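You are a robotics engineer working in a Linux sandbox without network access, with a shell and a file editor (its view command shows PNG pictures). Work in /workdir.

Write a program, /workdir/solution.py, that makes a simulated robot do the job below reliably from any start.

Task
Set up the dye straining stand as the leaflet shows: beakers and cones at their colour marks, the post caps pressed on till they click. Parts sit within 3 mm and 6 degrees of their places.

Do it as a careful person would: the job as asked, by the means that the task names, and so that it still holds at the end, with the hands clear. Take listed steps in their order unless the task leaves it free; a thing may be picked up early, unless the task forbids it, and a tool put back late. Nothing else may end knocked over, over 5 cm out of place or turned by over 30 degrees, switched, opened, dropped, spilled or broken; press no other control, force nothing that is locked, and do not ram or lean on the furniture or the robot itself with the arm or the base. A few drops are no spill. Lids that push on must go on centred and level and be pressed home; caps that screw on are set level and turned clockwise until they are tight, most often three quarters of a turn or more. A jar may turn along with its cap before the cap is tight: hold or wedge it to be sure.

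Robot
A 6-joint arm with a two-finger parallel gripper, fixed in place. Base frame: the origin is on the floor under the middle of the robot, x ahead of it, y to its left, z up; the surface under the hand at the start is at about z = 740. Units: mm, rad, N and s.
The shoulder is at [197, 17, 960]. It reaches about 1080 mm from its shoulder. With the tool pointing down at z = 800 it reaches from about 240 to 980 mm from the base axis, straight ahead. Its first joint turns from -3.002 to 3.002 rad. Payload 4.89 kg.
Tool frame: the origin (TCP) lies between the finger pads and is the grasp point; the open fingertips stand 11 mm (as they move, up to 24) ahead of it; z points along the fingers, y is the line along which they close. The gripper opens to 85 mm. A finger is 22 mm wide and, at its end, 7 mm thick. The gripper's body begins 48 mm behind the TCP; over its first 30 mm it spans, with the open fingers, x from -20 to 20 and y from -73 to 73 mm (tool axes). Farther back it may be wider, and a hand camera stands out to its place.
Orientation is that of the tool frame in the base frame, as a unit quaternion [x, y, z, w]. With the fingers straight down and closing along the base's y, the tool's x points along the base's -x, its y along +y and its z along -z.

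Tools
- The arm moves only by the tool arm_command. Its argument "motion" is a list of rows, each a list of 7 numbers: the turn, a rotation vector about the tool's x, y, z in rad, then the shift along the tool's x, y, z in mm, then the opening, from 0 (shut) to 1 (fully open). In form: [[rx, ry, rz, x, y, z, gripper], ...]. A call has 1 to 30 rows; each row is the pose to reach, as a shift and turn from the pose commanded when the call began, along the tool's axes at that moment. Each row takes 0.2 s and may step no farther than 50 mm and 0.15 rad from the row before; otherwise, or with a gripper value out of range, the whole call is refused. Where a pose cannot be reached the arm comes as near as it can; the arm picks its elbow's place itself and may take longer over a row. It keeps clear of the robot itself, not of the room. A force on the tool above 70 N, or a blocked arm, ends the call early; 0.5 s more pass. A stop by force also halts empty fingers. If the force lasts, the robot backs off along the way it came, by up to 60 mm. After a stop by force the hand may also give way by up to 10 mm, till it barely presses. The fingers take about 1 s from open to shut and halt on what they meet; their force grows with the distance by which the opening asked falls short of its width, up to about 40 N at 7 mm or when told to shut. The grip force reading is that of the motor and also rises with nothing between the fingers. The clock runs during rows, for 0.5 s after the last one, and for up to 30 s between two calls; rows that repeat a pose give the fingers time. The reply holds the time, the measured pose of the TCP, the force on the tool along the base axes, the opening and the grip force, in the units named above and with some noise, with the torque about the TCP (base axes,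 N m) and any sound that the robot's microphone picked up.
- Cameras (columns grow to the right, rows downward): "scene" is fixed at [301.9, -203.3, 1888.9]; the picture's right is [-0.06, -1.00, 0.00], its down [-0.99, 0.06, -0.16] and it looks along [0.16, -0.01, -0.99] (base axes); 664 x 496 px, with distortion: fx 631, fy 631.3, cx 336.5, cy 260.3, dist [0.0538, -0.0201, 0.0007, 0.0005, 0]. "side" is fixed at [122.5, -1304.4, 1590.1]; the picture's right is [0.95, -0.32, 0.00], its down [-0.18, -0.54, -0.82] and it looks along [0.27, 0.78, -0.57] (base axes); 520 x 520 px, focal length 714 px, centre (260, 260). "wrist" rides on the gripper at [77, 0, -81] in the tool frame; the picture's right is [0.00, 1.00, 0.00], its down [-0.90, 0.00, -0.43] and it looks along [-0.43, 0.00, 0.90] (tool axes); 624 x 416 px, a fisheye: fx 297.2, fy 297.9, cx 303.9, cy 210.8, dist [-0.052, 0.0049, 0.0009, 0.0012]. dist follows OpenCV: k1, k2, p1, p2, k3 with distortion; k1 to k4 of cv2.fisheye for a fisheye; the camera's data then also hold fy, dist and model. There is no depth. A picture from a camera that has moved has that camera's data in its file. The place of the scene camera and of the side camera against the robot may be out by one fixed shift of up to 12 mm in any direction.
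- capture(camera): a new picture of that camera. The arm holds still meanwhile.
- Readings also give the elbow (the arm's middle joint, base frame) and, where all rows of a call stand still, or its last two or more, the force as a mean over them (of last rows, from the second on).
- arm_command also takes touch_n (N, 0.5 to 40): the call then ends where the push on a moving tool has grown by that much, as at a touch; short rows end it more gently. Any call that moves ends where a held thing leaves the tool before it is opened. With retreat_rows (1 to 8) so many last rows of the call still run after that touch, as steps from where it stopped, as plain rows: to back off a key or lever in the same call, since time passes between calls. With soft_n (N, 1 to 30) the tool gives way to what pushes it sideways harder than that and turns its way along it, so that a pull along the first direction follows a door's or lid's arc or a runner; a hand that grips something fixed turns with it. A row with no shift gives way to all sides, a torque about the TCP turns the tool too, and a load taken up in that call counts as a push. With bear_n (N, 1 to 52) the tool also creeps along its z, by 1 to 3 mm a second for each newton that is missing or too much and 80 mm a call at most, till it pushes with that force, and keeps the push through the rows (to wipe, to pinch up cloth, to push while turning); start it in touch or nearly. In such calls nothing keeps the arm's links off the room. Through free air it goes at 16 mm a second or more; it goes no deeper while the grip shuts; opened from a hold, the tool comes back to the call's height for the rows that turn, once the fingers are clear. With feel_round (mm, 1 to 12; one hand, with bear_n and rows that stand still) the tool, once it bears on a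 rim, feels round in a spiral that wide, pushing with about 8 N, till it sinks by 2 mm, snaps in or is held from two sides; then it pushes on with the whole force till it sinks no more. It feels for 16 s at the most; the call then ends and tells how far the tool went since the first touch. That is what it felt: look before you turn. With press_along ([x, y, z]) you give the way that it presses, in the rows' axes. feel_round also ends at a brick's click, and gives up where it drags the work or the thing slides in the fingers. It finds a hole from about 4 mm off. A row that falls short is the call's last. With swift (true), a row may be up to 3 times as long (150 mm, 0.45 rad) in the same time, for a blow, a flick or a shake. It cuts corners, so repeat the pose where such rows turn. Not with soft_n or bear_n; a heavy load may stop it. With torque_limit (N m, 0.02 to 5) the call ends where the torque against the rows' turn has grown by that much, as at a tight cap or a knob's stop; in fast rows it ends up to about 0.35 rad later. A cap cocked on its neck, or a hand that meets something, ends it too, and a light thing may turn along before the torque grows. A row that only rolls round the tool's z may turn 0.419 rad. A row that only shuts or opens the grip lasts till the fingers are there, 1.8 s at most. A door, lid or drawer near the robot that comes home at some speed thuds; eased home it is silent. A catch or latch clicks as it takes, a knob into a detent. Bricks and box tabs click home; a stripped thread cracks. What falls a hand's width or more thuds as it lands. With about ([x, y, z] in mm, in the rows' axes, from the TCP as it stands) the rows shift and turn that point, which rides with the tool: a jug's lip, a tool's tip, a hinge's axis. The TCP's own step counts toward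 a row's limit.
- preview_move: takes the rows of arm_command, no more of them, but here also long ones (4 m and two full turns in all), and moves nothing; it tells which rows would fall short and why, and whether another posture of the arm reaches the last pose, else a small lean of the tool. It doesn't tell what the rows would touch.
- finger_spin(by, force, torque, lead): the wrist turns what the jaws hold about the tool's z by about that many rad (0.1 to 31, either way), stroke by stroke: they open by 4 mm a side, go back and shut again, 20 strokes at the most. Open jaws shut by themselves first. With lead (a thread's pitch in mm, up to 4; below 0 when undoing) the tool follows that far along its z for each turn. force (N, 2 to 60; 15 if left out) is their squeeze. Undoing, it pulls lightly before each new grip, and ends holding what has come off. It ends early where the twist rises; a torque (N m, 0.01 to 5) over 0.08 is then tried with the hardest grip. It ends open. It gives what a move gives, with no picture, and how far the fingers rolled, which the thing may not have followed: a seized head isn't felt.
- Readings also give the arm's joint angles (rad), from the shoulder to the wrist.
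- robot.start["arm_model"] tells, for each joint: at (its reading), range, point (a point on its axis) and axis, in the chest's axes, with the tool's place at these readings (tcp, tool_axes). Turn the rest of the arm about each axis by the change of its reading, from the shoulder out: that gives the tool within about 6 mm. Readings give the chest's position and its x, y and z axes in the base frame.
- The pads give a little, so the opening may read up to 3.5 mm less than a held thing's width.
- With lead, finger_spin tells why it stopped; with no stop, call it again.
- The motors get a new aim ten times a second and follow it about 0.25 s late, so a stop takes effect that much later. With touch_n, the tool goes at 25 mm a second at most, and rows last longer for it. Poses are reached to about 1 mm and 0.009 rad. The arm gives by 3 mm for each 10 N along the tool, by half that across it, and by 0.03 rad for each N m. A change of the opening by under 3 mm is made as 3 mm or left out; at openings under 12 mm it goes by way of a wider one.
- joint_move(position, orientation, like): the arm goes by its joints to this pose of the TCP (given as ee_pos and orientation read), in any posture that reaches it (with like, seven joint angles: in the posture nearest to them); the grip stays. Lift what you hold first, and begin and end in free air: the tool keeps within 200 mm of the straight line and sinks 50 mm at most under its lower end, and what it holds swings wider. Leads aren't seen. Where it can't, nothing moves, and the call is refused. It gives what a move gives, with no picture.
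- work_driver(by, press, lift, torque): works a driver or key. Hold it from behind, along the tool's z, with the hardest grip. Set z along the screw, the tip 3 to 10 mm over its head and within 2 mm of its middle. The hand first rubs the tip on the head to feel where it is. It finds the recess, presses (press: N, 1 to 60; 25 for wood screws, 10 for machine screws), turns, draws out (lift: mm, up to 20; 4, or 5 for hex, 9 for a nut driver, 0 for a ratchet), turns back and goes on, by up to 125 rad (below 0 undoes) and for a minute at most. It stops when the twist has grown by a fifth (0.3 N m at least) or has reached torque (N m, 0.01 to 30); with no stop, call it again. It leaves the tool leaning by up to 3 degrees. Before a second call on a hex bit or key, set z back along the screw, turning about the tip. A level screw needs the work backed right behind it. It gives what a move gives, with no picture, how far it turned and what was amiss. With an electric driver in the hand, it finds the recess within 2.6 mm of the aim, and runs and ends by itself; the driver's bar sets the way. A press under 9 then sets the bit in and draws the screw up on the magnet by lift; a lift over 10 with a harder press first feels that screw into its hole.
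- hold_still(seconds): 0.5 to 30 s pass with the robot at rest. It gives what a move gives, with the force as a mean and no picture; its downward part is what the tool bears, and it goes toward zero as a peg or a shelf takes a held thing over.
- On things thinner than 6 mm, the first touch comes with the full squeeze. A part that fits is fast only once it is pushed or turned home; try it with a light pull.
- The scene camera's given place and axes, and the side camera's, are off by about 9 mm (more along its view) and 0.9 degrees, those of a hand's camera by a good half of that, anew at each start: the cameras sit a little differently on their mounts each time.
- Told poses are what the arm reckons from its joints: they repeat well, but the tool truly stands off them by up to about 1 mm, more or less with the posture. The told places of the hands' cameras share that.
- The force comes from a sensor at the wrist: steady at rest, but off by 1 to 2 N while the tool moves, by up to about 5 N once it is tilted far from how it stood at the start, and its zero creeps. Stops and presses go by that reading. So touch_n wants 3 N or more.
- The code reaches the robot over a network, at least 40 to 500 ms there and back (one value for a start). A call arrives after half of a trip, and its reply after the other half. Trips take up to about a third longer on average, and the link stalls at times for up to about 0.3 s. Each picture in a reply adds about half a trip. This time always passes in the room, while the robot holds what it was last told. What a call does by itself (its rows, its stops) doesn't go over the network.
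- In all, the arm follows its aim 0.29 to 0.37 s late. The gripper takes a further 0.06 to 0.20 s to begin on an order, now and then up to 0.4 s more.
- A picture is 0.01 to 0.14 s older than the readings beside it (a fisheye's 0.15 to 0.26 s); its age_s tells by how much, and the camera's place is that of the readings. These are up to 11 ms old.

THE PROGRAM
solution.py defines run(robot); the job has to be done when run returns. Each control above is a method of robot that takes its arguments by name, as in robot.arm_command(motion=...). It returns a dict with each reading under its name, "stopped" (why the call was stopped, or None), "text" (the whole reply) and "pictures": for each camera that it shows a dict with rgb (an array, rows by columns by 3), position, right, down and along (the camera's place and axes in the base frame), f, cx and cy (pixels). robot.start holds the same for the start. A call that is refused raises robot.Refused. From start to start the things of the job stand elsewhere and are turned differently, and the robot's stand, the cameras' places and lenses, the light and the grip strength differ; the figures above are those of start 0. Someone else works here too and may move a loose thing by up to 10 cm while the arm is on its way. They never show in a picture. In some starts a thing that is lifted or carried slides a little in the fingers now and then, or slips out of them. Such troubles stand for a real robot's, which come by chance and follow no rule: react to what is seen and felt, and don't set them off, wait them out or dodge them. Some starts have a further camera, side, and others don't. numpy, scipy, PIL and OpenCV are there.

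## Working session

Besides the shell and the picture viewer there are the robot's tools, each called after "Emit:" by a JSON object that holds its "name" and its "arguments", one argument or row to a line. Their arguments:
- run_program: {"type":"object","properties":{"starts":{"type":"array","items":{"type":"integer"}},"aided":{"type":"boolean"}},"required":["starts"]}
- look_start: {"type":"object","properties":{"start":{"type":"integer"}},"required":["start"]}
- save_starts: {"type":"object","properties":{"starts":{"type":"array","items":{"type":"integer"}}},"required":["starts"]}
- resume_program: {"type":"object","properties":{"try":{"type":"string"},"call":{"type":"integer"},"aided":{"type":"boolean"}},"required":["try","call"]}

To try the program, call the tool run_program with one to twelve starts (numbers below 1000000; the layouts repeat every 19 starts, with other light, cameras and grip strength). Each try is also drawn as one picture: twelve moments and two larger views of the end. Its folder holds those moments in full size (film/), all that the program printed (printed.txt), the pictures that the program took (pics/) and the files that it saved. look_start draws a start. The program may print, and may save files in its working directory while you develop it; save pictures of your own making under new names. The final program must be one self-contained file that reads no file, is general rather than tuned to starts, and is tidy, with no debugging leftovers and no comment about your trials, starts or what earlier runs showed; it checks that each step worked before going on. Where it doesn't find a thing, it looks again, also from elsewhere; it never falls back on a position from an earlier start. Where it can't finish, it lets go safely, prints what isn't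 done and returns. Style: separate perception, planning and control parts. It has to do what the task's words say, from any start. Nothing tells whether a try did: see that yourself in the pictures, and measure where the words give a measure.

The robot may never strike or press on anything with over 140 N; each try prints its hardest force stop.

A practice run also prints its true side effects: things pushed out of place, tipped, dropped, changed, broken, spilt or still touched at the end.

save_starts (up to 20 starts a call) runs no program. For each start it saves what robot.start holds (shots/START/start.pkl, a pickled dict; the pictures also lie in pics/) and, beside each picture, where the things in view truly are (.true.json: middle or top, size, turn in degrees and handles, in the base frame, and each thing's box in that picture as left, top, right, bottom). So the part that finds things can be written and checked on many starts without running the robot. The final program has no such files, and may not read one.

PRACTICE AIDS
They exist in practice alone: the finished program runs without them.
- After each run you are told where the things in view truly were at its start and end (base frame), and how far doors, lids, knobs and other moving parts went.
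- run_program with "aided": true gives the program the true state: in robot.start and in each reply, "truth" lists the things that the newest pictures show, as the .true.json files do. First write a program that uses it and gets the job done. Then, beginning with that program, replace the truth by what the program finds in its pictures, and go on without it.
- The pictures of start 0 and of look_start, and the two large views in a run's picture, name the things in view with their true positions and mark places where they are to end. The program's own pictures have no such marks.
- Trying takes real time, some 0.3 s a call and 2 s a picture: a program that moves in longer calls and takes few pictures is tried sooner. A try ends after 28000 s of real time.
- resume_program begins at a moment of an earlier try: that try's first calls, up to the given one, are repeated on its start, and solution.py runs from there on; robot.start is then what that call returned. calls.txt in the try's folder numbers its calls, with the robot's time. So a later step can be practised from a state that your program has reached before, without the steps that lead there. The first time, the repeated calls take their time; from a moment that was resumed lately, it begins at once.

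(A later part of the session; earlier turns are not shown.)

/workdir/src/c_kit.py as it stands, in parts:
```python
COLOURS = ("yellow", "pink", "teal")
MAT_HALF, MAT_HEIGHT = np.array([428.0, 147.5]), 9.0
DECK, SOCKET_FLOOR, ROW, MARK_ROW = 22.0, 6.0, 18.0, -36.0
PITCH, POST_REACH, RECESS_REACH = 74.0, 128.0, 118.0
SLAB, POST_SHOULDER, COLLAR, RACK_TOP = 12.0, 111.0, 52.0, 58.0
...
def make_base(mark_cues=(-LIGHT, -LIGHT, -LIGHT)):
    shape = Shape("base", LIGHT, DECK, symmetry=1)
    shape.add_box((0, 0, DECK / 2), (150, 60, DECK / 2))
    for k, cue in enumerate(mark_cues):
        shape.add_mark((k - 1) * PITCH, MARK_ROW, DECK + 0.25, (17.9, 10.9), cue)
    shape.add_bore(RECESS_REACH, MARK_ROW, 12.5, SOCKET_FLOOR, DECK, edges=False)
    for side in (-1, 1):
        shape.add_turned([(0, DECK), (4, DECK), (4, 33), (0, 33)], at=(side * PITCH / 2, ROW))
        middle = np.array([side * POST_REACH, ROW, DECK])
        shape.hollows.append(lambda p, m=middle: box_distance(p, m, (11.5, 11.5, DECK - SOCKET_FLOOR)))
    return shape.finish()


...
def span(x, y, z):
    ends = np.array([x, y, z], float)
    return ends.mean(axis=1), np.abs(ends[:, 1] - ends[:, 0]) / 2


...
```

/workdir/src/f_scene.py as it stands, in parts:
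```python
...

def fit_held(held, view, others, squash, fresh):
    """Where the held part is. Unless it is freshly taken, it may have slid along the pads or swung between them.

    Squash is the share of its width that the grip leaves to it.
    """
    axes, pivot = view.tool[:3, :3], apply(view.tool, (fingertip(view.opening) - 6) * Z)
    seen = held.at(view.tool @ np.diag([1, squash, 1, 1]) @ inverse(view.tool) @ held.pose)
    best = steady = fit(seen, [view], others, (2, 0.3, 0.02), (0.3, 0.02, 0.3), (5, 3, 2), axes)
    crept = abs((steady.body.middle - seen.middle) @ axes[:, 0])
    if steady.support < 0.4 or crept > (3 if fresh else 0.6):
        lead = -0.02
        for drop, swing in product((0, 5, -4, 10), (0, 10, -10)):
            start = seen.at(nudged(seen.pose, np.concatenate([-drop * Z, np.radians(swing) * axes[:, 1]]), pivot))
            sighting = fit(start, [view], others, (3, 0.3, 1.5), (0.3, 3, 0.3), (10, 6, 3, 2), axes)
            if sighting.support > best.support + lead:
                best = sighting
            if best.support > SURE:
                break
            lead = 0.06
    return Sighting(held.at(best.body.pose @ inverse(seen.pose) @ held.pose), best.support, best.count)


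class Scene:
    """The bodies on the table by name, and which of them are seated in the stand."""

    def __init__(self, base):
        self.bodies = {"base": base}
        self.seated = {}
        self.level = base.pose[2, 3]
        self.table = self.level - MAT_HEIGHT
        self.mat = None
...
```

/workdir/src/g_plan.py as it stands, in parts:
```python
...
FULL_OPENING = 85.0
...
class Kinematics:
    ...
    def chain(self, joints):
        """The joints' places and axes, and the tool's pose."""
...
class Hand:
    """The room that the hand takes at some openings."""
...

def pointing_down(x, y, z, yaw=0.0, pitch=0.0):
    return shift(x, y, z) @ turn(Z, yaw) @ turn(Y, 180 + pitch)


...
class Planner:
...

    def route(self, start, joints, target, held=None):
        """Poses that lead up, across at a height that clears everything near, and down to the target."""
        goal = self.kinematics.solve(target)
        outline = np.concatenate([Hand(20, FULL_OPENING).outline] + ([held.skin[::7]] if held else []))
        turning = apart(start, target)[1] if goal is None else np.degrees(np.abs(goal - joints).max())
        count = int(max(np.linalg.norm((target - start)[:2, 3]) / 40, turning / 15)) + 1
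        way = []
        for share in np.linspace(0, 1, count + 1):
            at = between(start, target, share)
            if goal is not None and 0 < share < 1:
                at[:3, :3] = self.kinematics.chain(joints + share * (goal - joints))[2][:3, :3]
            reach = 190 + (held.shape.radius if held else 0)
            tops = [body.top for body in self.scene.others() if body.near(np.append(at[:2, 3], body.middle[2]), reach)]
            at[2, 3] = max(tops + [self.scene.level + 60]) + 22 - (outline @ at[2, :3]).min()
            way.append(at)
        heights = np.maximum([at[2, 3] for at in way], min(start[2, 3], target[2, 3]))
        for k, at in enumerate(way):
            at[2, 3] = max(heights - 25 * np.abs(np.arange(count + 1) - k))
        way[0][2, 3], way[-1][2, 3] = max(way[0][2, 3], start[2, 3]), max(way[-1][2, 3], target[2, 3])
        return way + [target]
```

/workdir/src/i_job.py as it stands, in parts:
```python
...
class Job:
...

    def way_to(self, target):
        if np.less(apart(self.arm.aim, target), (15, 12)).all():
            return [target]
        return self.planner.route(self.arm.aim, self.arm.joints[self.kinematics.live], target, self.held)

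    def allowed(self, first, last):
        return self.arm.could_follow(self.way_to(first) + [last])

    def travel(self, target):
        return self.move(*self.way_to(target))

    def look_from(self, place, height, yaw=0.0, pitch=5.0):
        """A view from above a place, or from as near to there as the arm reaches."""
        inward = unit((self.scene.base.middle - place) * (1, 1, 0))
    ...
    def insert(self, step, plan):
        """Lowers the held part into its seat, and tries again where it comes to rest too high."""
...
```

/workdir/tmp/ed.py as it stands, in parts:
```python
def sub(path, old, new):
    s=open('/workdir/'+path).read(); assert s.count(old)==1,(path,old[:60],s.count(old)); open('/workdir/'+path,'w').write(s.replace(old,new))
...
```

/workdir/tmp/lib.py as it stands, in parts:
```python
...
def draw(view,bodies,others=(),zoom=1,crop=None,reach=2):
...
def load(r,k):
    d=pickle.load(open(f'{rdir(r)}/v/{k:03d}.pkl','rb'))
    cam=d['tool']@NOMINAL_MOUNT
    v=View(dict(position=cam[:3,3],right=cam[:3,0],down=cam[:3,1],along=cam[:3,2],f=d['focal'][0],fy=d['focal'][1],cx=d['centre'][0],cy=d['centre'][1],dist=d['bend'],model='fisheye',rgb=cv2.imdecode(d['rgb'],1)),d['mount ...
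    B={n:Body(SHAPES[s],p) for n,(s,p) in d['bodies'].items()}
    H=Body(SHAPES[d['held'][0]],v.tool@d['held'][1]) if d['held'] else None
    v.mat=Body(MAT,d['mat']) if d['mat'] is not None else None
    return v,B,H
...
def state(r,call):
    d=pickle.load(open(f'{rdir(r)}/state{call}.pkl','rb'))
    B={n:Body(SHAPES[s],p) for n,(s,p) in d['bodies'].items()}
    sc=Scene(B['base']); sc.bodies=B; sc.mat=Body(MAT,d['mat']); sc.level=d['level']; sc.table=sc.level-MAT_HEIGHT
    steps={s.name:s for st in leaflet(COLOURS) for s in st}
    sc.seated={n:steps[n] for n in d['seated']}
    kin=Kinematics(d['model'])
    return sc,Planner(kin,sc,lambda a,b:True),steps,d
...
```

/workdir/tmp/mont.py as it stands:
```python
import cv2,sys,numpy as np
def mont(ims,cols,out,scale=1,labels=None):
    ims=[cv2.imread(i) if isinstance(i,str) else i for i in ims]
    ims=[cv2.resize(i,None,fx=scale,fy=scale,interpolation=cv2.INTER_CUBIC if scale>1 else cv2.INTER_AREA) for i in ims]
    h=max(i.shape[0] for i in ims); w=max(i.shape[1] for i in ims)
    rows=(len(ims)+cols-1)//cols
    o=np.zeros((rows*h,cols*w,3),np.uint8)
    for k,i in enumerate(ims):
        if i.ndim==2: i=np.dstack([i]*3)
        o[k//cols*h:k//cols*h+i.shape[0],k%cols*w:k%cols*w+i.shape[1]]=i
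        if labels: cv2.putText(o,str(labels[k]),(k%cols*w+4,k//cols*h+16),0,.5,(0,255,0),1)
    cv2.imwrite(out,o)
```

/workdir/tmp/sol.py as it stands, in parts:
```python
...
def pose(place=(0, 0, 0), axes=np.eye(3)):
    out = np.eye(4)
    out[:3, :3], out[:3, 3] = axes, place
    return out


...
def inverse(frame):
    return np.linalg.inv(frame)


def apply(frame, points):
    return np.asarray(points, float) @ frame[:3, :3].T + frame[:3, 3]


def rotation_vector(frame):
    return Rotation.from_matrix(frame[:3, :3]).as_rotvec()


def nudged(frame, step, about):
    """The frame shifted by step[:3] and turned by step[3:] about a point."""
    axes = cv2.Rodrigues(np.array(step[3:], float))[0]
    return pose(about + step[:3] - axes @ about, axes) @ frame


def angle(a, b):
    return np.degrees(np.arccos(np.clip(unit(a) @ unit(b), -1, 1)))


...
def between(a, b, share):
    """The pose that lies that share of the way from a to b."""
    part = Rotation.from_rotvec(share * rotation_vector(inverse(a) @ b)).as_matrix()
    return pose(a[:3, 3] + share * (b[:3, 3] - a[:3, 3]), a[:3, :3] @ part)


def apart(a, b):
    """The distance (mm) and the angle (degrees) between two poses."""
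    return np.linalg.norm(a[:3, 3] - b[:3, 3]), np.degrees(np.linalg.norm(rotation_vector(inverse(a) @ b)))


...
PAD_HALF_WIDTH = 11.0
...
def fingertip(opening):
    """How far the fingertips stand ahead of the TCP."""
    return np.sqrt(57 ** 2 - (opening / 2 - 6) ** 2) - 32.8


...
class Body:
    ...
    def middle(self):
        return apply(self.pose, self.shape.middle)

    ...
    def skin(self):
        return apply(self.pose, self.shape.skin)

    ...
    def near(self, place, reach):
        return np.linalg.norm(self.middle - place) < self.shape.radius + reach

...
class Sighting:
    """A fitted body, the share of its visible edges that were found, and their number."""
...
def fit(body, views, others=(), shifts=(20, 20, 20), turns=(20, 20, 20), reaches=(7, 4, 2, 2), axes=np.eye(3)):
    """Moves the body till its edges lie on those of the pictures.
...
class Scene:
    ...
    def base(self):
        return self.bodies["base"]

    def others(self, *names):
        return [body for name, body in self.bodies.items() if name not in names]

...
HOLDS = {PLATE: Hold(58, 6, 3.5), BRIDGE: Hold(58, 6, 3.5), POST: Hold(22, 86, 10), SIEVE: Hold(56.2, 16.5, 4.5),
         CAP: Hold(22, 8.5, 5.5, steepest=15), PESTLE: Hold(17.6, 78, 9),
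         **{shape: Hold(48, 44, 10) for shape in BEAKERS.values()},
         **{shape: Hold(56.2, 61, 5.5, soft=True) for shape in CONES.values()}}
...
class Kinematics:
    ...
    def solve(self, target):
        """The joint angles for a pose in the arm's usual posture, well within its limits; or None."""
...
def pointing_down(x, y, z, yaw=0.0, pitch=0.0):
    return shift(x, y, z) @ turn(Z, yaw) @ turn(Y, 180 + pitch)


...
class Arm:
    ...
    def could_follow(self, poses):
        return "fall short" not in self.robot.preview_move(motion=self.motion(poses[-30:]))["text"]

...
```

View /workdir/tmp/a.png

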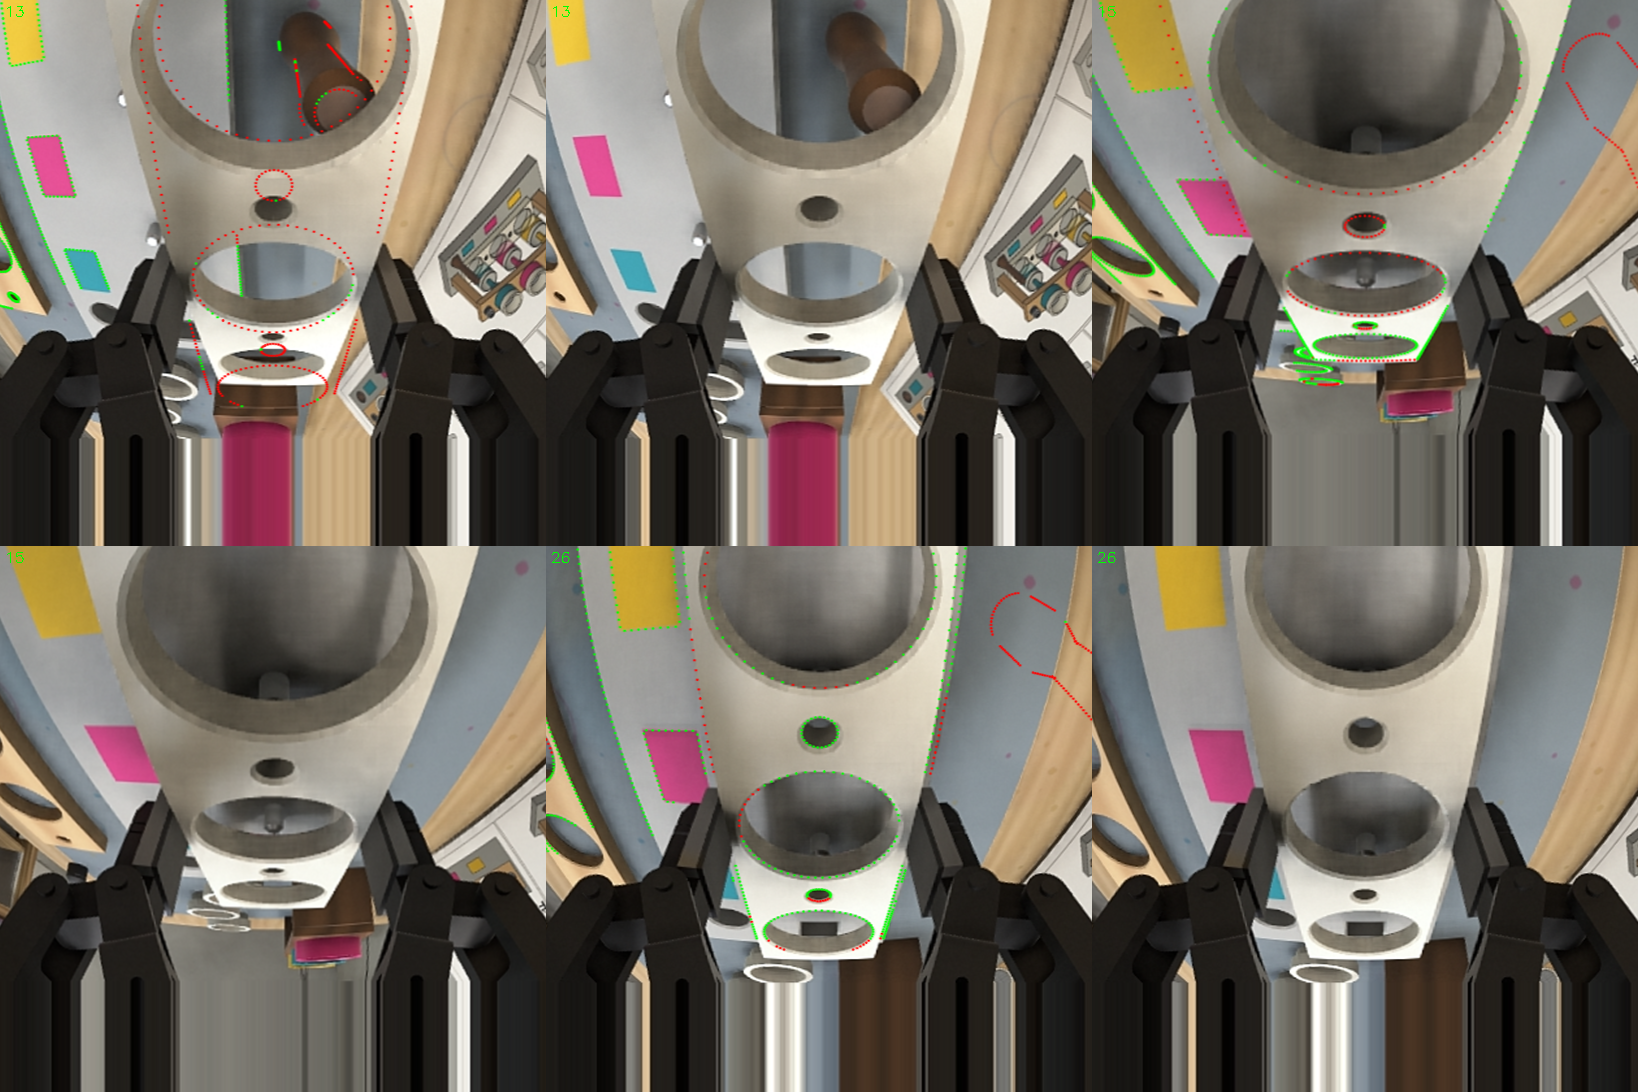

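```bash
cd /workdir/tmp && cat > t14.py <<'E'
from lib import *
sc,pl,steps,d=state('012_start15',21)
for x in (300,320,340,360):
    print(x,[ (y,None if (j:=pl.kinematics.solve(pointing_down(x,y,z,-90))) is None else round(j[2],2)) for y in (-62,-116,-190,-264) for z in (880,960)])
for r,k in (('012_start33',23),('012_start15',15),('012_start15',112),('012_start15',31)):
    v,B,H=load(r,k)
    if not H: continue
    t=time.time(); s=fit(H,[v],list(B.values()),(3,.3,1.5),(.3,3,.3),(10,6,3,2),v.tool[:3,:3]); t1=time.time()
    s=fit(H,[v],[],(3,.3,1.5),(.3,3,.3),(10,6,3,2),v.tool[:3,:3])
    print(H.shape.name,t1-t,time.time()-t1,s.support)
print(apply(inverse(sc.base.pose),sc.mat.middle))
E
python3 t14.py; cat truth.py | head -30; python3 - <<'E'
import pickle
d=pickle.load(open('/workdir/runs/012_start33/v/031.pkl','rb'))
for t in d['truth']:
    if 'post' in t['name']: print(t)
E
```

```text
300 [(-62, np.float64(2.67)), (-62, np.float64(2.48)), (-116, np.float64(2.63)), (-116, np.float64(2.46)), (-190, np.float64(2.55)), (-190, np.float64(2.4)), (-264, np.float64(2.44)), (-264, np.float64(2.3))]
320 [(-62, np.float64(2.63)), (-62, np.float64(2.46)), (-116, np.float64(2.6)), (-116, np.float64(2.43)), (-190, np.float64(2.52)), (-190, np.float64(2.37)), (-264, np.float64(2.41)), (-264, np.float64(2.27))]
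340 [(-62, np.float64(2.59)), (-62, np.float64(2.43)), (-116, np.float64(2.56)), (-116, np.float64(2.4)), (-190, np.float64(2.48)), (-190, np.float64(2.34)), (-264, np.float64(2.38)), (-264, np.float64(2.24))]
360 [(-62, np.float64(2.55)), (-62, np.float64(2.4)), (-116, np.float64(2.52)), (-116, np.float64(2.37)), (-190, np.float64(2.45)), (-190, np.float64(2.31)), (-264, np.float64(2.34)), (-264, np.float64(2.21))]
post 0.0193331241607666 0.008818626403808594 0.5645261630432518
well plate 0.03910040855407715 0.021884679794311523 0.6403722401489078
pestle 0.01807713508605957 0.00868844985961914 0.8200064452282619
post 0.016719818115234375 0.010011911392211914 0.7800536209664545
[  0.13 -29.94  -4.67]
import json,pickle,glob,numpy as np
def truth(i):
    out=[]
    for c in ['scene','side','wrist']:
        try: th=json.load(open(f'/workdir/shots/{i}/pics/000_{c}.true.json'))['things']
        except FileNotFoundError: continue
        for t in th:
            if not any(o['name']==t['name'] and o['centre']==t['centre'] for o in out): out.append(t)
    return out
{'name': 'square post', 'centre': [443.0, -429.0, 772.0], 'size': [22.0, 22.0, 134.0], 'yaw': -179.0, 'tilt': 106, 'foot_top_z': [743.0, 801.0]}
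{'name': 'square post', 'centre': [436.0, -114.0, 822.0], 'size': [22.0, 22.0, 134.0], 'yaw': -89.0, 'tilt': 0, 'foot_top_z': [755.0, 889.0]}
{'name': 'post cap', 'centre': [268.0, -479.0, 758.0], 'size': [22.0, 22.0, 18.0], 'yaw': 118.0, 'tilt': 0, 'foot_top_z': [749.0, 767.0]}
```

```bash
cd /workdir && python3 - <<'E'
import sys; sys.path.insert(0,'tmp')
from ed import *
span('src/g_plan.py',"    def route(self, start, joints, target, held=None):","        heights = np.maximum(",'''    def round_the_stand(self, start, target):
        """The corners of a way that passes in front of the stand, if the straight way runs far over it."""
        frame = self.scene.base.pose
        ends = apply(inverse(frame), [start[:3, 3], target[:3, 3]]) * (1, 1, 0)
        over = (np.abs(np.linspace(*ends, 50)[:, :2]) < BASE_HALF).all(axis=1)
        if over.mean() * np.linalg.norm(ends[1] - ends[0]) < 100:
            return []
        front = np.sign(apply(inverse(frame), self.kinematics.points[0])[1])
        end, lane = BASE_HALF + 45

        def to_lane(along, across, _):
            if front * across > lane - 15:
                return []
            if abs(along) < end and front * across > -BASE_HALF[1]:
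                return [(along, front * lane, 0)]
            beside = np.sign(along) * end
            return [(beside, across, 0)] * int(abs(along) < end) + [(beside, front * lane, 0)]

        return [apply(frame, corner)[:2] for corner in to_lane(*ends[0]) + to_lane(*ends[1])[::-1]]

    def safe_height(self, tool, held):
        """The tool's height at which the hand and what it holds pass over everything near."""
        outline = np.concatenate([WHOLE_HAND.outline] + ([held.skin[::7]] if held else []))
        reach = 190 + (held.shape.radius if held else 0)
        tops = [body.top for body in self.scene.others() if body.near(np.append(tool[:2, 3], body.middle[2]), reach)]
        return max(tops + [self.scene.level + 60]) + (32 if held else 22) - (outline @ tool[2, :3]).min()

    def route(self, start, joints, target, held=None, corners=()):
        """Poses that lead up, across at a safe height and down to the target."""
        goal = self.kinematics.solve(target)
        turning = apart(start, target)[1] if goal is None else np.degrees(np.abs(goal - joints).max())
        track = np.array([start[:2, 3], *corners, target[:2, 3]])
        gone = np.append(0, np.cumsum(np.linalg.norm(np.diff(track, axis=0), axis=1) + 1e-6))
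        count = int(max(gone[-1] / 40, turning / 15)) + 1
        way = []
        for share in np.linspace(0, 1, count + 1):
            at = between(start, target, share)
            if goal is not None and 0 < share < 1:
                at[:3, :3] = self.kinematics.chain(joints + share * (goal - joints))[2][:3, :3]
            at[:2, 3] = [np.interp(share * gone[-1], gone, values) for values in track.T]
            at[2, 3] = self.safe_height(at, held)
            way.append(at)
''')
sub('src/g_plan.py','''def pointing_down(''','''WHOLE_HAND = Hand(20, FULL_OPENING)


def pointing_down(''')
sub('src/c_kit.py','''MAT_HALF, MAT_HEIGHT = np.array([428.0, 147.5]), 9.0
''','''MAT_HALF, MAT_HEIGHT = np.array([428.0, 147.5]), 9.0
BASE_HALF = np.array([150.0, 60.0])
''')
sub('src/c_kit.py','(150, 60, DECK / 2)','(*BASE_HALF, DECK / 2)')
span('src/i_job.py',"    def way_to(self, target):","    def allowed(",'''    def way_to(self, target):
        """A way for the tool. A part is not carried over the stand if the arm can take it round."""
        arm, planner = self.arm, self.planner
        if np.less(apart(arm.aim, target), (15, 12)).all():
            return [target]
        joints = arm.joints[self.kinematics.live]
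        if self.held and (corners := planner.round_the_stand(arm.aim, target)):
            way = planner.route(arm.aim, joints, target, self.held, corners)
            if arm.could_follow(way):
                return way
        return planner.route(arm.aim, joints, target, self.held)

''')
E
sed -n '/def route/,$p' src/g_plan.py; cat tmp/ed.py
```

```text
    def route(self, start, joints, target, held=None, corners=()):
        """Poses that lead up, across at a safe height and down to the target."""
        goal = self.kinematics.solve(target)
        turning = apart(start, target)[1] if goal is None else np.degrees(np.abs(goal - joints).max())
        track = np.array([start[:2, 3], *corners, target[:2, 3]])
        gone = np.append(0, np.cumsum(np.linalg.norm(np.diff(track, axis=0), axis=1) + 1e-6))
        count = int(max(gone[-1] / 40, turning / 15)) + 1
        way = []
        for share in np.linspace(0, 1, count + 1):
            at = between(start, target, share)
            if goal is not None and 0 < share < 1:
                at[:3, :3] = self.kinematics.chain(joints + share * (goal - joints))[2][:3, :3]
            at[:2, 3] = [np.interp(share * gone[-1], gone, values) for values in track.T]
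            at[2, 3] = self.safe_height(at, held)
            way.append(at)
        heights = np.maximum([at[2, 3] for at in way], min(start[2, 3], target[2, 3]))
        for k, at in enumerate(way):
            at[2, 3] = max(heights - 25 * np.abs(np.arange(count + 1) - k))
        way[0][2, 3], way[-1][2, 3] = max(way[0][2, 3], start[2, 3]), max(way[-1][2, 3], target[2, 3])
        return way + [target]
def sub(path, old, new):
    s=open('/workdir/'+path).read(); assert s.count(old)==1,(path,old[:60],s.count(old)); open('/workdir/'+path,'w').write(s.replace(old,new))
def span(path, a, b, new):
    s=open('/workdir/'+path).read(); i=s.index(a); j=s.index(b,i) if b else len(s); open('/workdir/'+path,'w').write(s[:i]+new+s[j:])
```

```bash
cd /workdir && python3 - <<'E'
import sys; sys.path.insert(0,'tmp')
from ed import *
span('src/f_scene.py',"def fit_held(","class Scene:",'''def fit_held(held, view, others, squash, usual):
    """Where the held part is. It may have slid along the pads or swung between them.

    Squash is the share of its width that the grip leaves to it.
    Usual is the support that it has had in this grip, or None if it is freshly taken.
    """
    axes, tip = view.tool[:3, :3], fingertip(view.opening)
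    pivot = apply(view.tool, (tip - 6) * Z)
    seen = held.at(view.tool @ np.diag([1, squash, 1, 1]) @ inverse(view.tool) @ held.pose)

    def slid(body, way, swing=0.0):
        start = body.at(nudged(body.pose, np.concatenate([way, np.radians(swing) * axes[:, 1]]), pivot))
        return fit(start, [view], others, (3, 0.3, 2), (0.3, 3, 0.3), (10, 6, 3, 2) if swing else (5, 3, 2), axes)

    def merit(sighting):
        return sighting.support - 0.002 * sum(apart(sighting.body.pose, seen.pose))

    best = fit(seen, [view], others, (2, 0.3, 0.02), (0.3, 0.02, 0.3), (5, 3, 2), axes)
    crept = abs((best.body.middle - seen.middle) @ axes[:, 0]) > (0.6 if usual else 3)
    if crept or best.support < max(0.4, (usual or 0.6) - 0.06):
        skin = apply(inverse(view.tool), seen.skin)
        overlap = tip - skin[np.abs(skin[:, 0]) < PAD_HALF_WIDTH, 2].min(initial=tip)
        drops, swings = np.arange(-4, min(overlap, 36), 4), (0, 5, -5, 12, -12)
        loose = max((slid(seen, -drop * Z, swing) for drop, swing in product(drops, swings)), key=merit)
        loose = max((slid(loose.body, ahead * axes[:, 0]) for ahead in (-3, -1.5, 0, 1.5, 3)), key=merit)
        best = loose if merit(loose) > best.support + (-0.02 if crept else 0.05) else best
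    return Sighting(held.at(best.body.pose @ inverse(seen.pose) @ held.pose), best.support, best.count)


''')
E
cd tmp && cat > t15.py <<'E'
from lib import *
import os
for r in sys.argv[1].split(','):
  for run in sorted(glob.glob(f'/workdir/runs/{r}*')):
    run=run.split('/')[-1]; usual=None; n=0; t0=time.time(); prev=None
    for f in sorted(glob.glob(f'/workdir/runs/{run}/v/*.pkl')):
        k=int(f[-7:-4]); d=pickle.load(open(f,'rb'))
        if not d['held']: usual=None; continue
        v,B,H=load(run,k); hold=HOLDS[H.shape]
        s=fit_held(H,v,list(B.values()),min(v.opening/hold.width,1) if hold.soft else 1,usual)
        R=v.tool[:3,:3]; dd=R.T@(s.body.middle-H.middle); rot=np.degrees(R.T@rotation_vector(s.body.pose@inverse(H.pose)))
        if abs(dd[2])>0.1 or abs(rot[1])>0.2:
            t=min(d['truth'],key=lambda t:np.linalg.norm(t['centre']-s.body.middle))
            print(run,k,H.shape.name,'usual',usual and round(usual,2),'sup %.2f'%s.support,'d',dd,'rot %.1f'%rot[1],'err',R.T@(s.body.middle-t['centre']),'tilt',t['tilt'],'%.1f'%angle(s.body.axis,Z),flush=True)
        usual=s.support; n+=1
    print(run,n,'%.0fs'%(time.time()-t0))
E
(python3 t15.py 012_start33,012_start1,012_start31 > a.log &  python3 t15.py 012_start2,012_start30 > b.log; wait; cat a.log b.log)
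```

```text
012_start33 23 post usual 0.76 sup 0.83 d [-1.58  0.71 22.12] rot 4.3 err [0.56 0.47 0.42] tilt 5 4.3
012_start33 24 post usual 0.83 sup 0.81 d [0.12 0.08 9.84] rot 3.1 err [ 0.24 -0.28  0.62] tilt 3 3.2
012_start33 25 post usual 0.81 sup 0.81 d [0.2  0.14 9.75] rot 3.4 err [0.1  0.63 0.67] tilt 3 3.3
012_start33 26 post usual 0.81 sup 0.83 d [0.54 0.05 9.55] rot 3.7 err [-0.16  0.52  0.56] tilt 3 3.3
012_start33 27 post usual 0.83 sup 0.83 d [-0.04  0.27  9.49] rot 3.9 err [0.8  0.4  0.73] tilt 4 3.6
012_start33 37 post usual None sup 0.80 d [-1.32  0.16  1.45] rot -3.7 err [-11.64  -0.72 -21.94] tilt 106 72.4
012_start33 38 post usual 0.8 sup 0.78 d [-3.   -0.13  2.58] rot 3.1 err [-13.6    0.77 -18.85] tilt 178 3.0
012_start33 14 9s
012_start15 13 well plate usual 0.84 sup 0.75 d [-0.65  0.05  0.22] rot 10.6 err [ 0.15 -0.92  0.65] tilt 11 11.1
012_start15 14 well plate usual 0.75 sup 0.74 d [-0.1  -0.02 -0.36] rot 6.4 err [ 1.18 -0.57 -0.7 ] tilt 6 6.0
012_start15 15 well plate usual 0.74 sup 0.68 d [ 0.85  0.23 -0.03] rot -0.4 err [ 1.81 -0.42 -0.14] tilt 1 0.4
012_start15 16 well plate usual 0.68 sup 0.68 d [ 0.85  0.21 -0.01] rot -0.4 err [ 1.67 -0.6  -0.98] tilt 1 0.5
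012_start15 17 well plate usual 0.68 sup 0.68 d [ 0.85  0.21 -0.  ] rot -0.4 err [ 1.52 -0.74 -0.58] tilt 1 0.7
012_start15 18 well plate usual 0.68 sup 0.67 d [0.82 0.21 0.03] rot -0.4 err [ 1.65 -0.62 -0.21] tilt 0 0.2
012_start15 19 well plate usual 0.67 sup 0.70 d [0.88 0.32 0.28] rot -0.6 err [ 1.47 -0.9  -0.04] tilt 1 1.1
012_start15 20 well plate usual 0.7 sup 0.66 d [0.82 0.24 0.05] rot -0.4 err [ 1.6  -0.38 -0.31] tilt 0 0.4
012_start15 21 well plate usual 0.66 sup 0.68 d [0.8  0.22 0.03] rot -0.4 err [ 1.5  -0.47 -0.68] tilt 1 0.6
012_start15 22 well plate usual 0.68 sup 0.77 d [0.61 0.31 0.33] rot -0.6 err [ 1.92 -0.48 -0.3 ] tilt 1 0.9
012_start15 25 well plate usual 0.78 sup 0.78 d [-0.46  0.02  0.89] rot 0.2 err [-0.18  0.    0.79] tilt 0 0.3
012_start15 26 well plate usual 0.78 sup 0.85 d [-0.58  0.05  0.81] rot 0.3 err [ 0.04 -0.89  1.16] tilt 0 0.3
012_start15 27 well plate usual 0.85 sup 0.93 d [-0.49  0.03  0.76] rot 0.3 err [ 0.72 -0.36  0.57] tilt 0 0.1
012_start15 56 bridge usual 0.81 sup 0.74 d [-0.55  0.03  0.61] rot -0.2 err [ 0.02 -0.51  0.86] tilt 0 0.4
012_start15 61 cap usual 0.67 sup 0.65 d [-1.94  0.06  2.74] rot 1.1 err [-0.64  0.62  1.7 ] tilt 0 1.4
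012_start15 62 cap usual 0.65 sup 0.63 d [-1.61 -0.02  2.46] rot 1.9 err [-0.44  0.36  1.32] tilt 0 2.2
012_start15 76 yellow cone usual None sup 0.57 d [ 0.31  0.28 -0.4 ] rot -0.1 err [ 0.89 -0.71  0.16] tilt 0 0.4
012_start15 108 pestle usual None sup 0.63 d [ 3.56 -0.1  -0.5 ] rot -2.2 err [ 5.03  0.03 -3.6 ] tilt 84 86.5
012_start15 109 pestle usual 0.63 sup 0.80 d [4.75 0.16 6.9 ] rot 15.4 err [3.41 0.94 0.08] tilt 12 15.1
012_start15 114 pestle usual 0.69 sup 0.81 d [-0.61 -0.    0.34] rot 2.9 err [ 1.12 -0.37  0.42] tilt 1 2.9
012_start15 66 20s
012_start17 13 well plate usual 0.74 sup 0.71 d [-0.41  0.01  1.12] rot 0.1 err [-0.68  0.69  2.09] tilt 0 0.4
012_start17 20 post usual 0.71 sup 0.68 d [ 0.23  0.04 -4.  ] rot -0.2 err [-0.18  0.15 -3.24] tilt 0 0.1
012_start17 47 bridge usual 0.83 sup 0.67 d [-0.4  -0.08  0.51] rot 0.0 err [-0.75  0.42  2.22] tilt 0 0.2
012_start17 92 pestle usual 0.83 sup 0.82 d [ 0.8   0.05 -1.7 ] rot 0.1 err [ 0.71  0.24 -1.18] tilt 0 0.4
012_start17 93 pestle usual 0.82 sup 0.75 d [ 0.75  0.01 -1.86] rot 0.1 err [ 1.37 -0.19 -1.45] tilt 0 0.3
012_start17 50 5s
012_start18 13 well plate usual 0.88 sup 0.73 d [-0.37 -0.04  0.44] rot -0.2 err [-0.21  0.49  1.33] tilt 0 0.3
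012_start18 45 bridge usual 0.73 sup 0.69 d [-0.87 -0.11  1.03] rot -0.3 err [-0.73  0.89  1.55] tilt 0 0.4
012_start18 75 sieve usual 0.65 sup 0.70 d [ 0.86 -0.17 -1.31] rot 0.1 err [-0.65 -0.17  0.18] tilt 1 0.5
012_start18 76 sieve usual 0.7 sup 0.69 d [ 0.91 -0.21 -1.33] rot 0.0 err [-1.04  0.06  0.21] tilt 0 0.1
012_start18 50 5s
012_start19 13 well plate usual 0.86 sup 0.79 d [-0.41  0.06  7.03] rot 0.1 err [-0.67  1.33  0.9 ] tilt 0 0.2
012_start19 38 teal beaker usual 0.9 sup 0.93 d [ 1.8   0.11 -0.87] rot -0.1 err [-0.31  0.25  0.03] tilt 0 0.3
012_start19 43 bridge usual 0.78 sup 0.72 d [-0.6   0.02  0.81] rot -0.1 err [-0.84  1.29  2.13] tilt 0 0.2
012_start19 68 teal cone usual 0.55 sup 0.65 d [ 0.47 -0.09  4.08] rot -0.5 err [-0.5   0.53  0.24] tilt 0 0.3
012_start19 73 sieve usual 0.77 sup 0.74 d [ 0.72  0.07 -1.18] rot -0.0 err [-1.    0.08 -0.59] tilt 0 0.3
012_start19 74 sieve usual 0.74 sup 0.74 d [ 0.76 -0.08 -1.25] rot 0.0 err [-0.74 -0.09 -0.14] tilt 0 0.3
012_start19 48 4s
012_start31 13 well plate usual 0.79 sup 0.76 d [-0.37  0.1   0.79] rot -0.5 err [-0.28 -0.87  1.93] tilt 1 0.7
012_start31 14 well plate usual 0.76 sup 0.83 d [-0.6   0.13  0.83] rot -0.5 err [ 0.82 -1.42  2.76] tilt 0 0.5
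012_start31 51 7s
012_start20 13 well plate usual 0.8 sup 0.74 d [-0.45 -0.05  0.64] rot -0.5 err [-1.47 -0.06  1.15] tilt 1 1.1
012_start20 44 bridge usual 0.63 sup 0.66 d [-0.86 -0.13  1.19] rot -0.4 err [-1.78 -0.51  1.72] tilt 0 0.5
012_start20 50 4s
012_start22 13 well plate usual 0.8 sup 0.73 d [-1.03 -0.18  1.03] rot -0.2 err [-1.36 -0.3   2.21] tilt 0 0.5
012_start22 20 post usual 0.82 sup 0.85 d [-0.37 -0.04 -4.81] rot 1.9 err [-2.48 -0.6  -3.72] tilt 0 1.7
012_start22 21 post usual 0.85 sup 0.74 d [ 0.41 -0.02 -2.31] rot -0.7 err [-1.55 -0.76 -1.39] tilt 0 1.2
012_start22 31 yellow beaker usual 0.83 sup 0.80 d [ 0.52 -0.02 -0.75] rot 0.1 err [-0.37 -0.17  0.32] tilt 1 0.8
012_start22 35 pink beaker usual 0.91 sup 0.89 d [-0.02  0.15 -4.75] rot -0.2 err [-0.84 -0.17  0.58] tilt 0 0.2
012_start22 36 pink beaker usual 0.89 sup 0.84 d [ 3.17  0.24 -8.53] rot -3.5 err [-0.59 -0.94 -0.03] tilt 4 3.4
012_start22 51 7s
012_start26 13 well plate usual 0.7 sup 0.74 d [-0.67  0.06  1.06] rot -0.3 err [0.24 1.41 0.98] tilt 0 0.3
012_start26 14 well plate usual 0.74 sup 0.85 d [-0.8   0.22  1.1 ] rot -0.2 err [0.11 0.95 0.63] tilt 0 0.2
012_start26 15 well plate usual 0.85 sup 0.88 d [-0.75  0.16  1.06] rot -0.2 err [1.04 0.86 0.28] tilt 0 0.3
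012_start26 16 well plate usual 0.88 sup 0.85 d [-0.83  0.16  1.1 ] rot -0.2 err [0.47 0.99 0.63] tilt 0 0.3
012_start26 17 well plate usual 0.85 sup 0.91 d [-0.77  0.13  1.08] rot -0.1 err [0.4  1.12 0.59] tilt 0 0.4
012_start26 29 post usual 0.75 sup 0.75 d [ 0.36 -0.02 -4.  ] rot -0.1 err [ 0.27  1.42 -4.24] tilt 0 0.6
012_start26 48 bridge usual 0.59 sup 0.65 d [ 0.4  -0.07  0.67] rot -0.5 err [0.28 0.9  0.8 ] tilt 1 1.1
012_start26 49 bridge usual 0.65 sup 0.84 d [0.46 0.17 0.54] rot -0.5 err [0.69 0.55 0.53] tilt 0 0.4
012_start26 61 cap usual None sup 0.54 d [ 5.94 -0.32 -5.6 ] rot 10.9 err [ 4.93  0.71 -5.91] tilt 180 169.1
012_start26 59 9s
012_start27 43 bridge usual 0.81 sup 0.67 d [-0.29 -0.16  0.62] rot 0.2 err [ 0.8  -0.5   2.37] tilt 1 0.4
012_start27 52 cap usual None sup 0.57 d [ 6.26  0.04 -5.37] rot 11.9 err [ 4.65  0.33 -3.73] tilt 180 168.3
012_start27 89 sieve usual 0.62 sup 0.83 d [-0.66  0.17  1.44] rot 0.5 err [0.56 0.86 1.14] tilt 1 1.1
012_start27 90 sieve usual 0.83 sup 0.87 d [-0.63  0.2   1.4 ] rot 0.5 err [1.37 0.47 1.45] tilt 0 0.6
012_start27 52 8s
012_start28 43 bridge usual 0.7 sup 0.63 d [-0.8  -0.08  0.99] rot -0.5 err [-0.08 -0.02  1.85] tilt 0 0.4
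012_start28 44 bridge usual 0.63 sup 0.77 d [-0.59  0.24  1.04] rot -0.4 err [-0.39 -0.07  1.61] tilt 1 0.9
012_start28 52 cap usual None sup 0.45 d [-0.16  0.19 -1.98] rot -9.2 err [-1.09 -0.18 -0.81] tilt 180 170.9
012_start28 56 cap usual 0.8 sup 0.73 d [-1.99  0.28  2.56] rot -1.7 err [-1.11 -0.57  2.55] tilt 0 1.8
012_start28 52 6s
012_start30 13 well plate usual 0.85 sup 0.73 d [-0.27  0.    0.45] rot -0.3 err [-0.03 -1.74  1.32] tilt 0 0.4
012_start30 43 bridge usual 0.77 sup 0.70 d [-0.64 -0.05  0.65] rot -0.4 err [-0.13 -1.15  1.18] tilt 1 0.8
012_start30 52 cap usual None sup 0.54 d [ 5.53  0.22 -5.39] rot 11.3 err [ 4.73 -1.14 -5.26] tilt 180 168.7
012_start30 52 6s
```

```bash
cd /workdir/tmp && cat dimfit.py | head -40; cat > t16.py <<'E'
from lib import *
ims=[]
for r,k in (('012_start15',16),('012_start15',26),('012_start26',15),('012_start26',49)):
    v,B,H=load(r,k)
    s=fit_held(H,v,list(B.values()),1,0.9)
    im=draw(v,[s.body],list(B.values())+[s.body],4,(apply(v.tool,(17,0,10)),100))
    ims.append(im)
mont(ims,2,'/workdir/tmp/a.png',1,[16,26,15,49])
E
python3 t16.py; grep -A32 "STEP pink beaker" ../runs/012_start22/dev.txt | cut -c1-170 | grep -v "stand\|seated"
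```

```text
from lib import *
import re,collections
def cases(r,name):
    """(view, body, others) with height and tilt known: first in-hand view after a grasp, and pre-grasp views."""
    out=[]; last=None; fresh=False
    for l in open(rdir(r)+'/dev.txt'):
        m=re.match(r'\s+look (\d+)',l)
        if m:
            last=int(m[1])
            if fresh:
                v,B,H=load(r,last); fresh=False
                if H and name in H.shape.name and ok: out.append((v,Body(SHAPES[H.shape.name],orth(H.pose)),list(B.values()),'hand'))
        m=re.match(r'\s+locate (.*?) True \((\S+) (\S+) (\S+) \| yaw (\S+) tilt (\S+)\)',l)
        if m:
            ok=m[6]=='0.0'
            if name in m[1] and ok:
                v,B,H=load(r,last); b=B.pop(m[1])
                out.append((v,Body(b.shape,shift(*map(float,m.groups()[1:4]))@turn(Z,float(m[5]))),list(B.values()),'pre'))
        if 'grasped' in l: fresh=True
    return out
def orth(p): return pose(p[:3,3],Rotation.from_matrix(p[:3,:3]).as_matrix())
def analyse(cs,reach=3,verbose=True):
    rows=[];keys={}
    for i,(v,b,oth,tag) in enumerate(cs):
        b=fit(b,[v],oth,(3,3,.01),(.01,.01,.5 if b.shape.symmetry else .01)).body
        tr=Trace(b,v,oth,2000)
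        pl,ac,sc,off,w=tr.match(b.pose,reach); a=ac@b.pose[:3,:3]
        for p,t,aa,s,o,ww,cr in zip(tr.place,tr.tangent,a,sc,off,w,tr.crease):
            if ww<.6: continue
            r=np.hypot(*p[:2]); terms={('x',i):aa[0]*s,('y',i):aa[1]*s}
            if not b.shape.symmetry or (b.shape is POST and r<6):
                out=np.append(p[:2]/r,0)
                if abs(t[2])>.3: terms[('limb',int(p[2]//18*18))]=aa@out*s
                else: terms[('r',round(r,1),round(p[2],1))]=aa@out*s; terms[('z',round(r,1),round(p[2],1))]=aa[2]*s
            else:
                terms[('t',i)]=np.cross(p,aa)[2]*s/100
                hx,hy=b.shape.skin[:,:2].max(0)
                if abs(abs(p[0])-hx)<.01: terms[('hx',)]=aa[0]*np.sign(p[0])*s
                if abs(abs(p[1])-hy)<.01: terms[('hy',)]=aa[1]*np.sign(p[1])*s
                if abs(abs(p[0])-hx)>.01 and abs(abs(p[1])-hy)>.01: terms[('hole',int(min(abs(p[0]),abs(abs(p[0])-74))>20 and min(abs(abs(p[0])-37),abs(abs(p[0])-128))<6 and abs(p[1])<6))]=s
STEP pink beaker t=227 real=488 call=107
  plan loose pink beaker 0 final (479.5 -161.0 748.1 | yaw -45.0 tilt 0.0) lean 0/0 yaw -45/-60 open 62
   look 33 t=231 aim-view [-0.29 -0.06 -0.5 ] 0.38
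  locate loose pink beaker 0 True (479.8 -161.0 748.1 | yaw -6.5 tilt 0.0) moved [ 0.28 -0.    0.03] sup 0.82
   send 12 {'touch_n': 4} ok short [ 0.5  -0.07  0.13] F [0.  0.3 0. ] op 62.0 
   look 34 t=239 aim-view [-0.16 -0.31 -0.11] 0.41
    held sup 0.91 n 67 d [-0.22 -0.15 -0.  ] rot [-0.08 -0.    0.  ] FRESH
    TRUE pink beaker in tool [ 0.3   0.58 25.51] err [-0.52 -0.73  0.64] tilt 0 est 0.4
  grasped op 47.6 of 48 gf 27.2
   look 35 t=245 aim-view [-0.04 -0.25  0.32] 0.22
    held sup 0.70 n 71 d [-3.18 -0.16  3.73] rot [-0.1  3.3  0. ] 
    TRUE pink beaker in tool [ 0.61  0.17 20.82] err [-4.   -0.48  9.06] tilt 0 est 3.4
   look 36 t=247 aim-view [ 0.11  0.04 -0.71] 0.28
    held sup 0.73 n 70 d [ 0.02 -0.01  0.  ] rot [-0.05  0.    0.  ] 
    TRUE pink beaker in tool [ 0.37  0.87 21.39] err [-3.74 -1.19  8.5 ] tilt 4 est 0.5
   send 13 {'touch_n': 5} ok short [0.23 0.53 0.81] F [-0.1  0.1  0. ] op 47.2 
    misfit [ 0.45 -3.82  0.24]
    misfit [ 0.45 -3.82  0.24]
   look 37 t=259 aim-view [ 0.2  -0.1   0.24] 0.29
    misfit [0.17 0.65 0.33]
STEP teal beaker t=259 real=545 call=125
  plan loose teal beaker 0 final (394.6 -5.9 748.1 | yaw -30.0 tilt 0.0) lean 0/0 yaw -30/-60 open 62
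   look 38 t=265 aim-view [-0.46  0.09  0.66] 0.34
  locate loose teal beaker 0 True (395.1 -6.2 748.1 | yaw -0.0 tilt 0.0) moved [ 0.59 -0.29 -0.  ] sup 0.78
   send 12 {'touch_n': 4} ok short [ 0.33 -0.09 -0.34] F [-0.5  0.3 -0.2] op 62.4 
   look 39 t=273 aim-view [0.16 0.11 0.17] 0.44
    held sup 0.78 n 67 d [-0.29 -0.1  -0.  ] rot [-0.03  0.   -0.  ] FRESH
```

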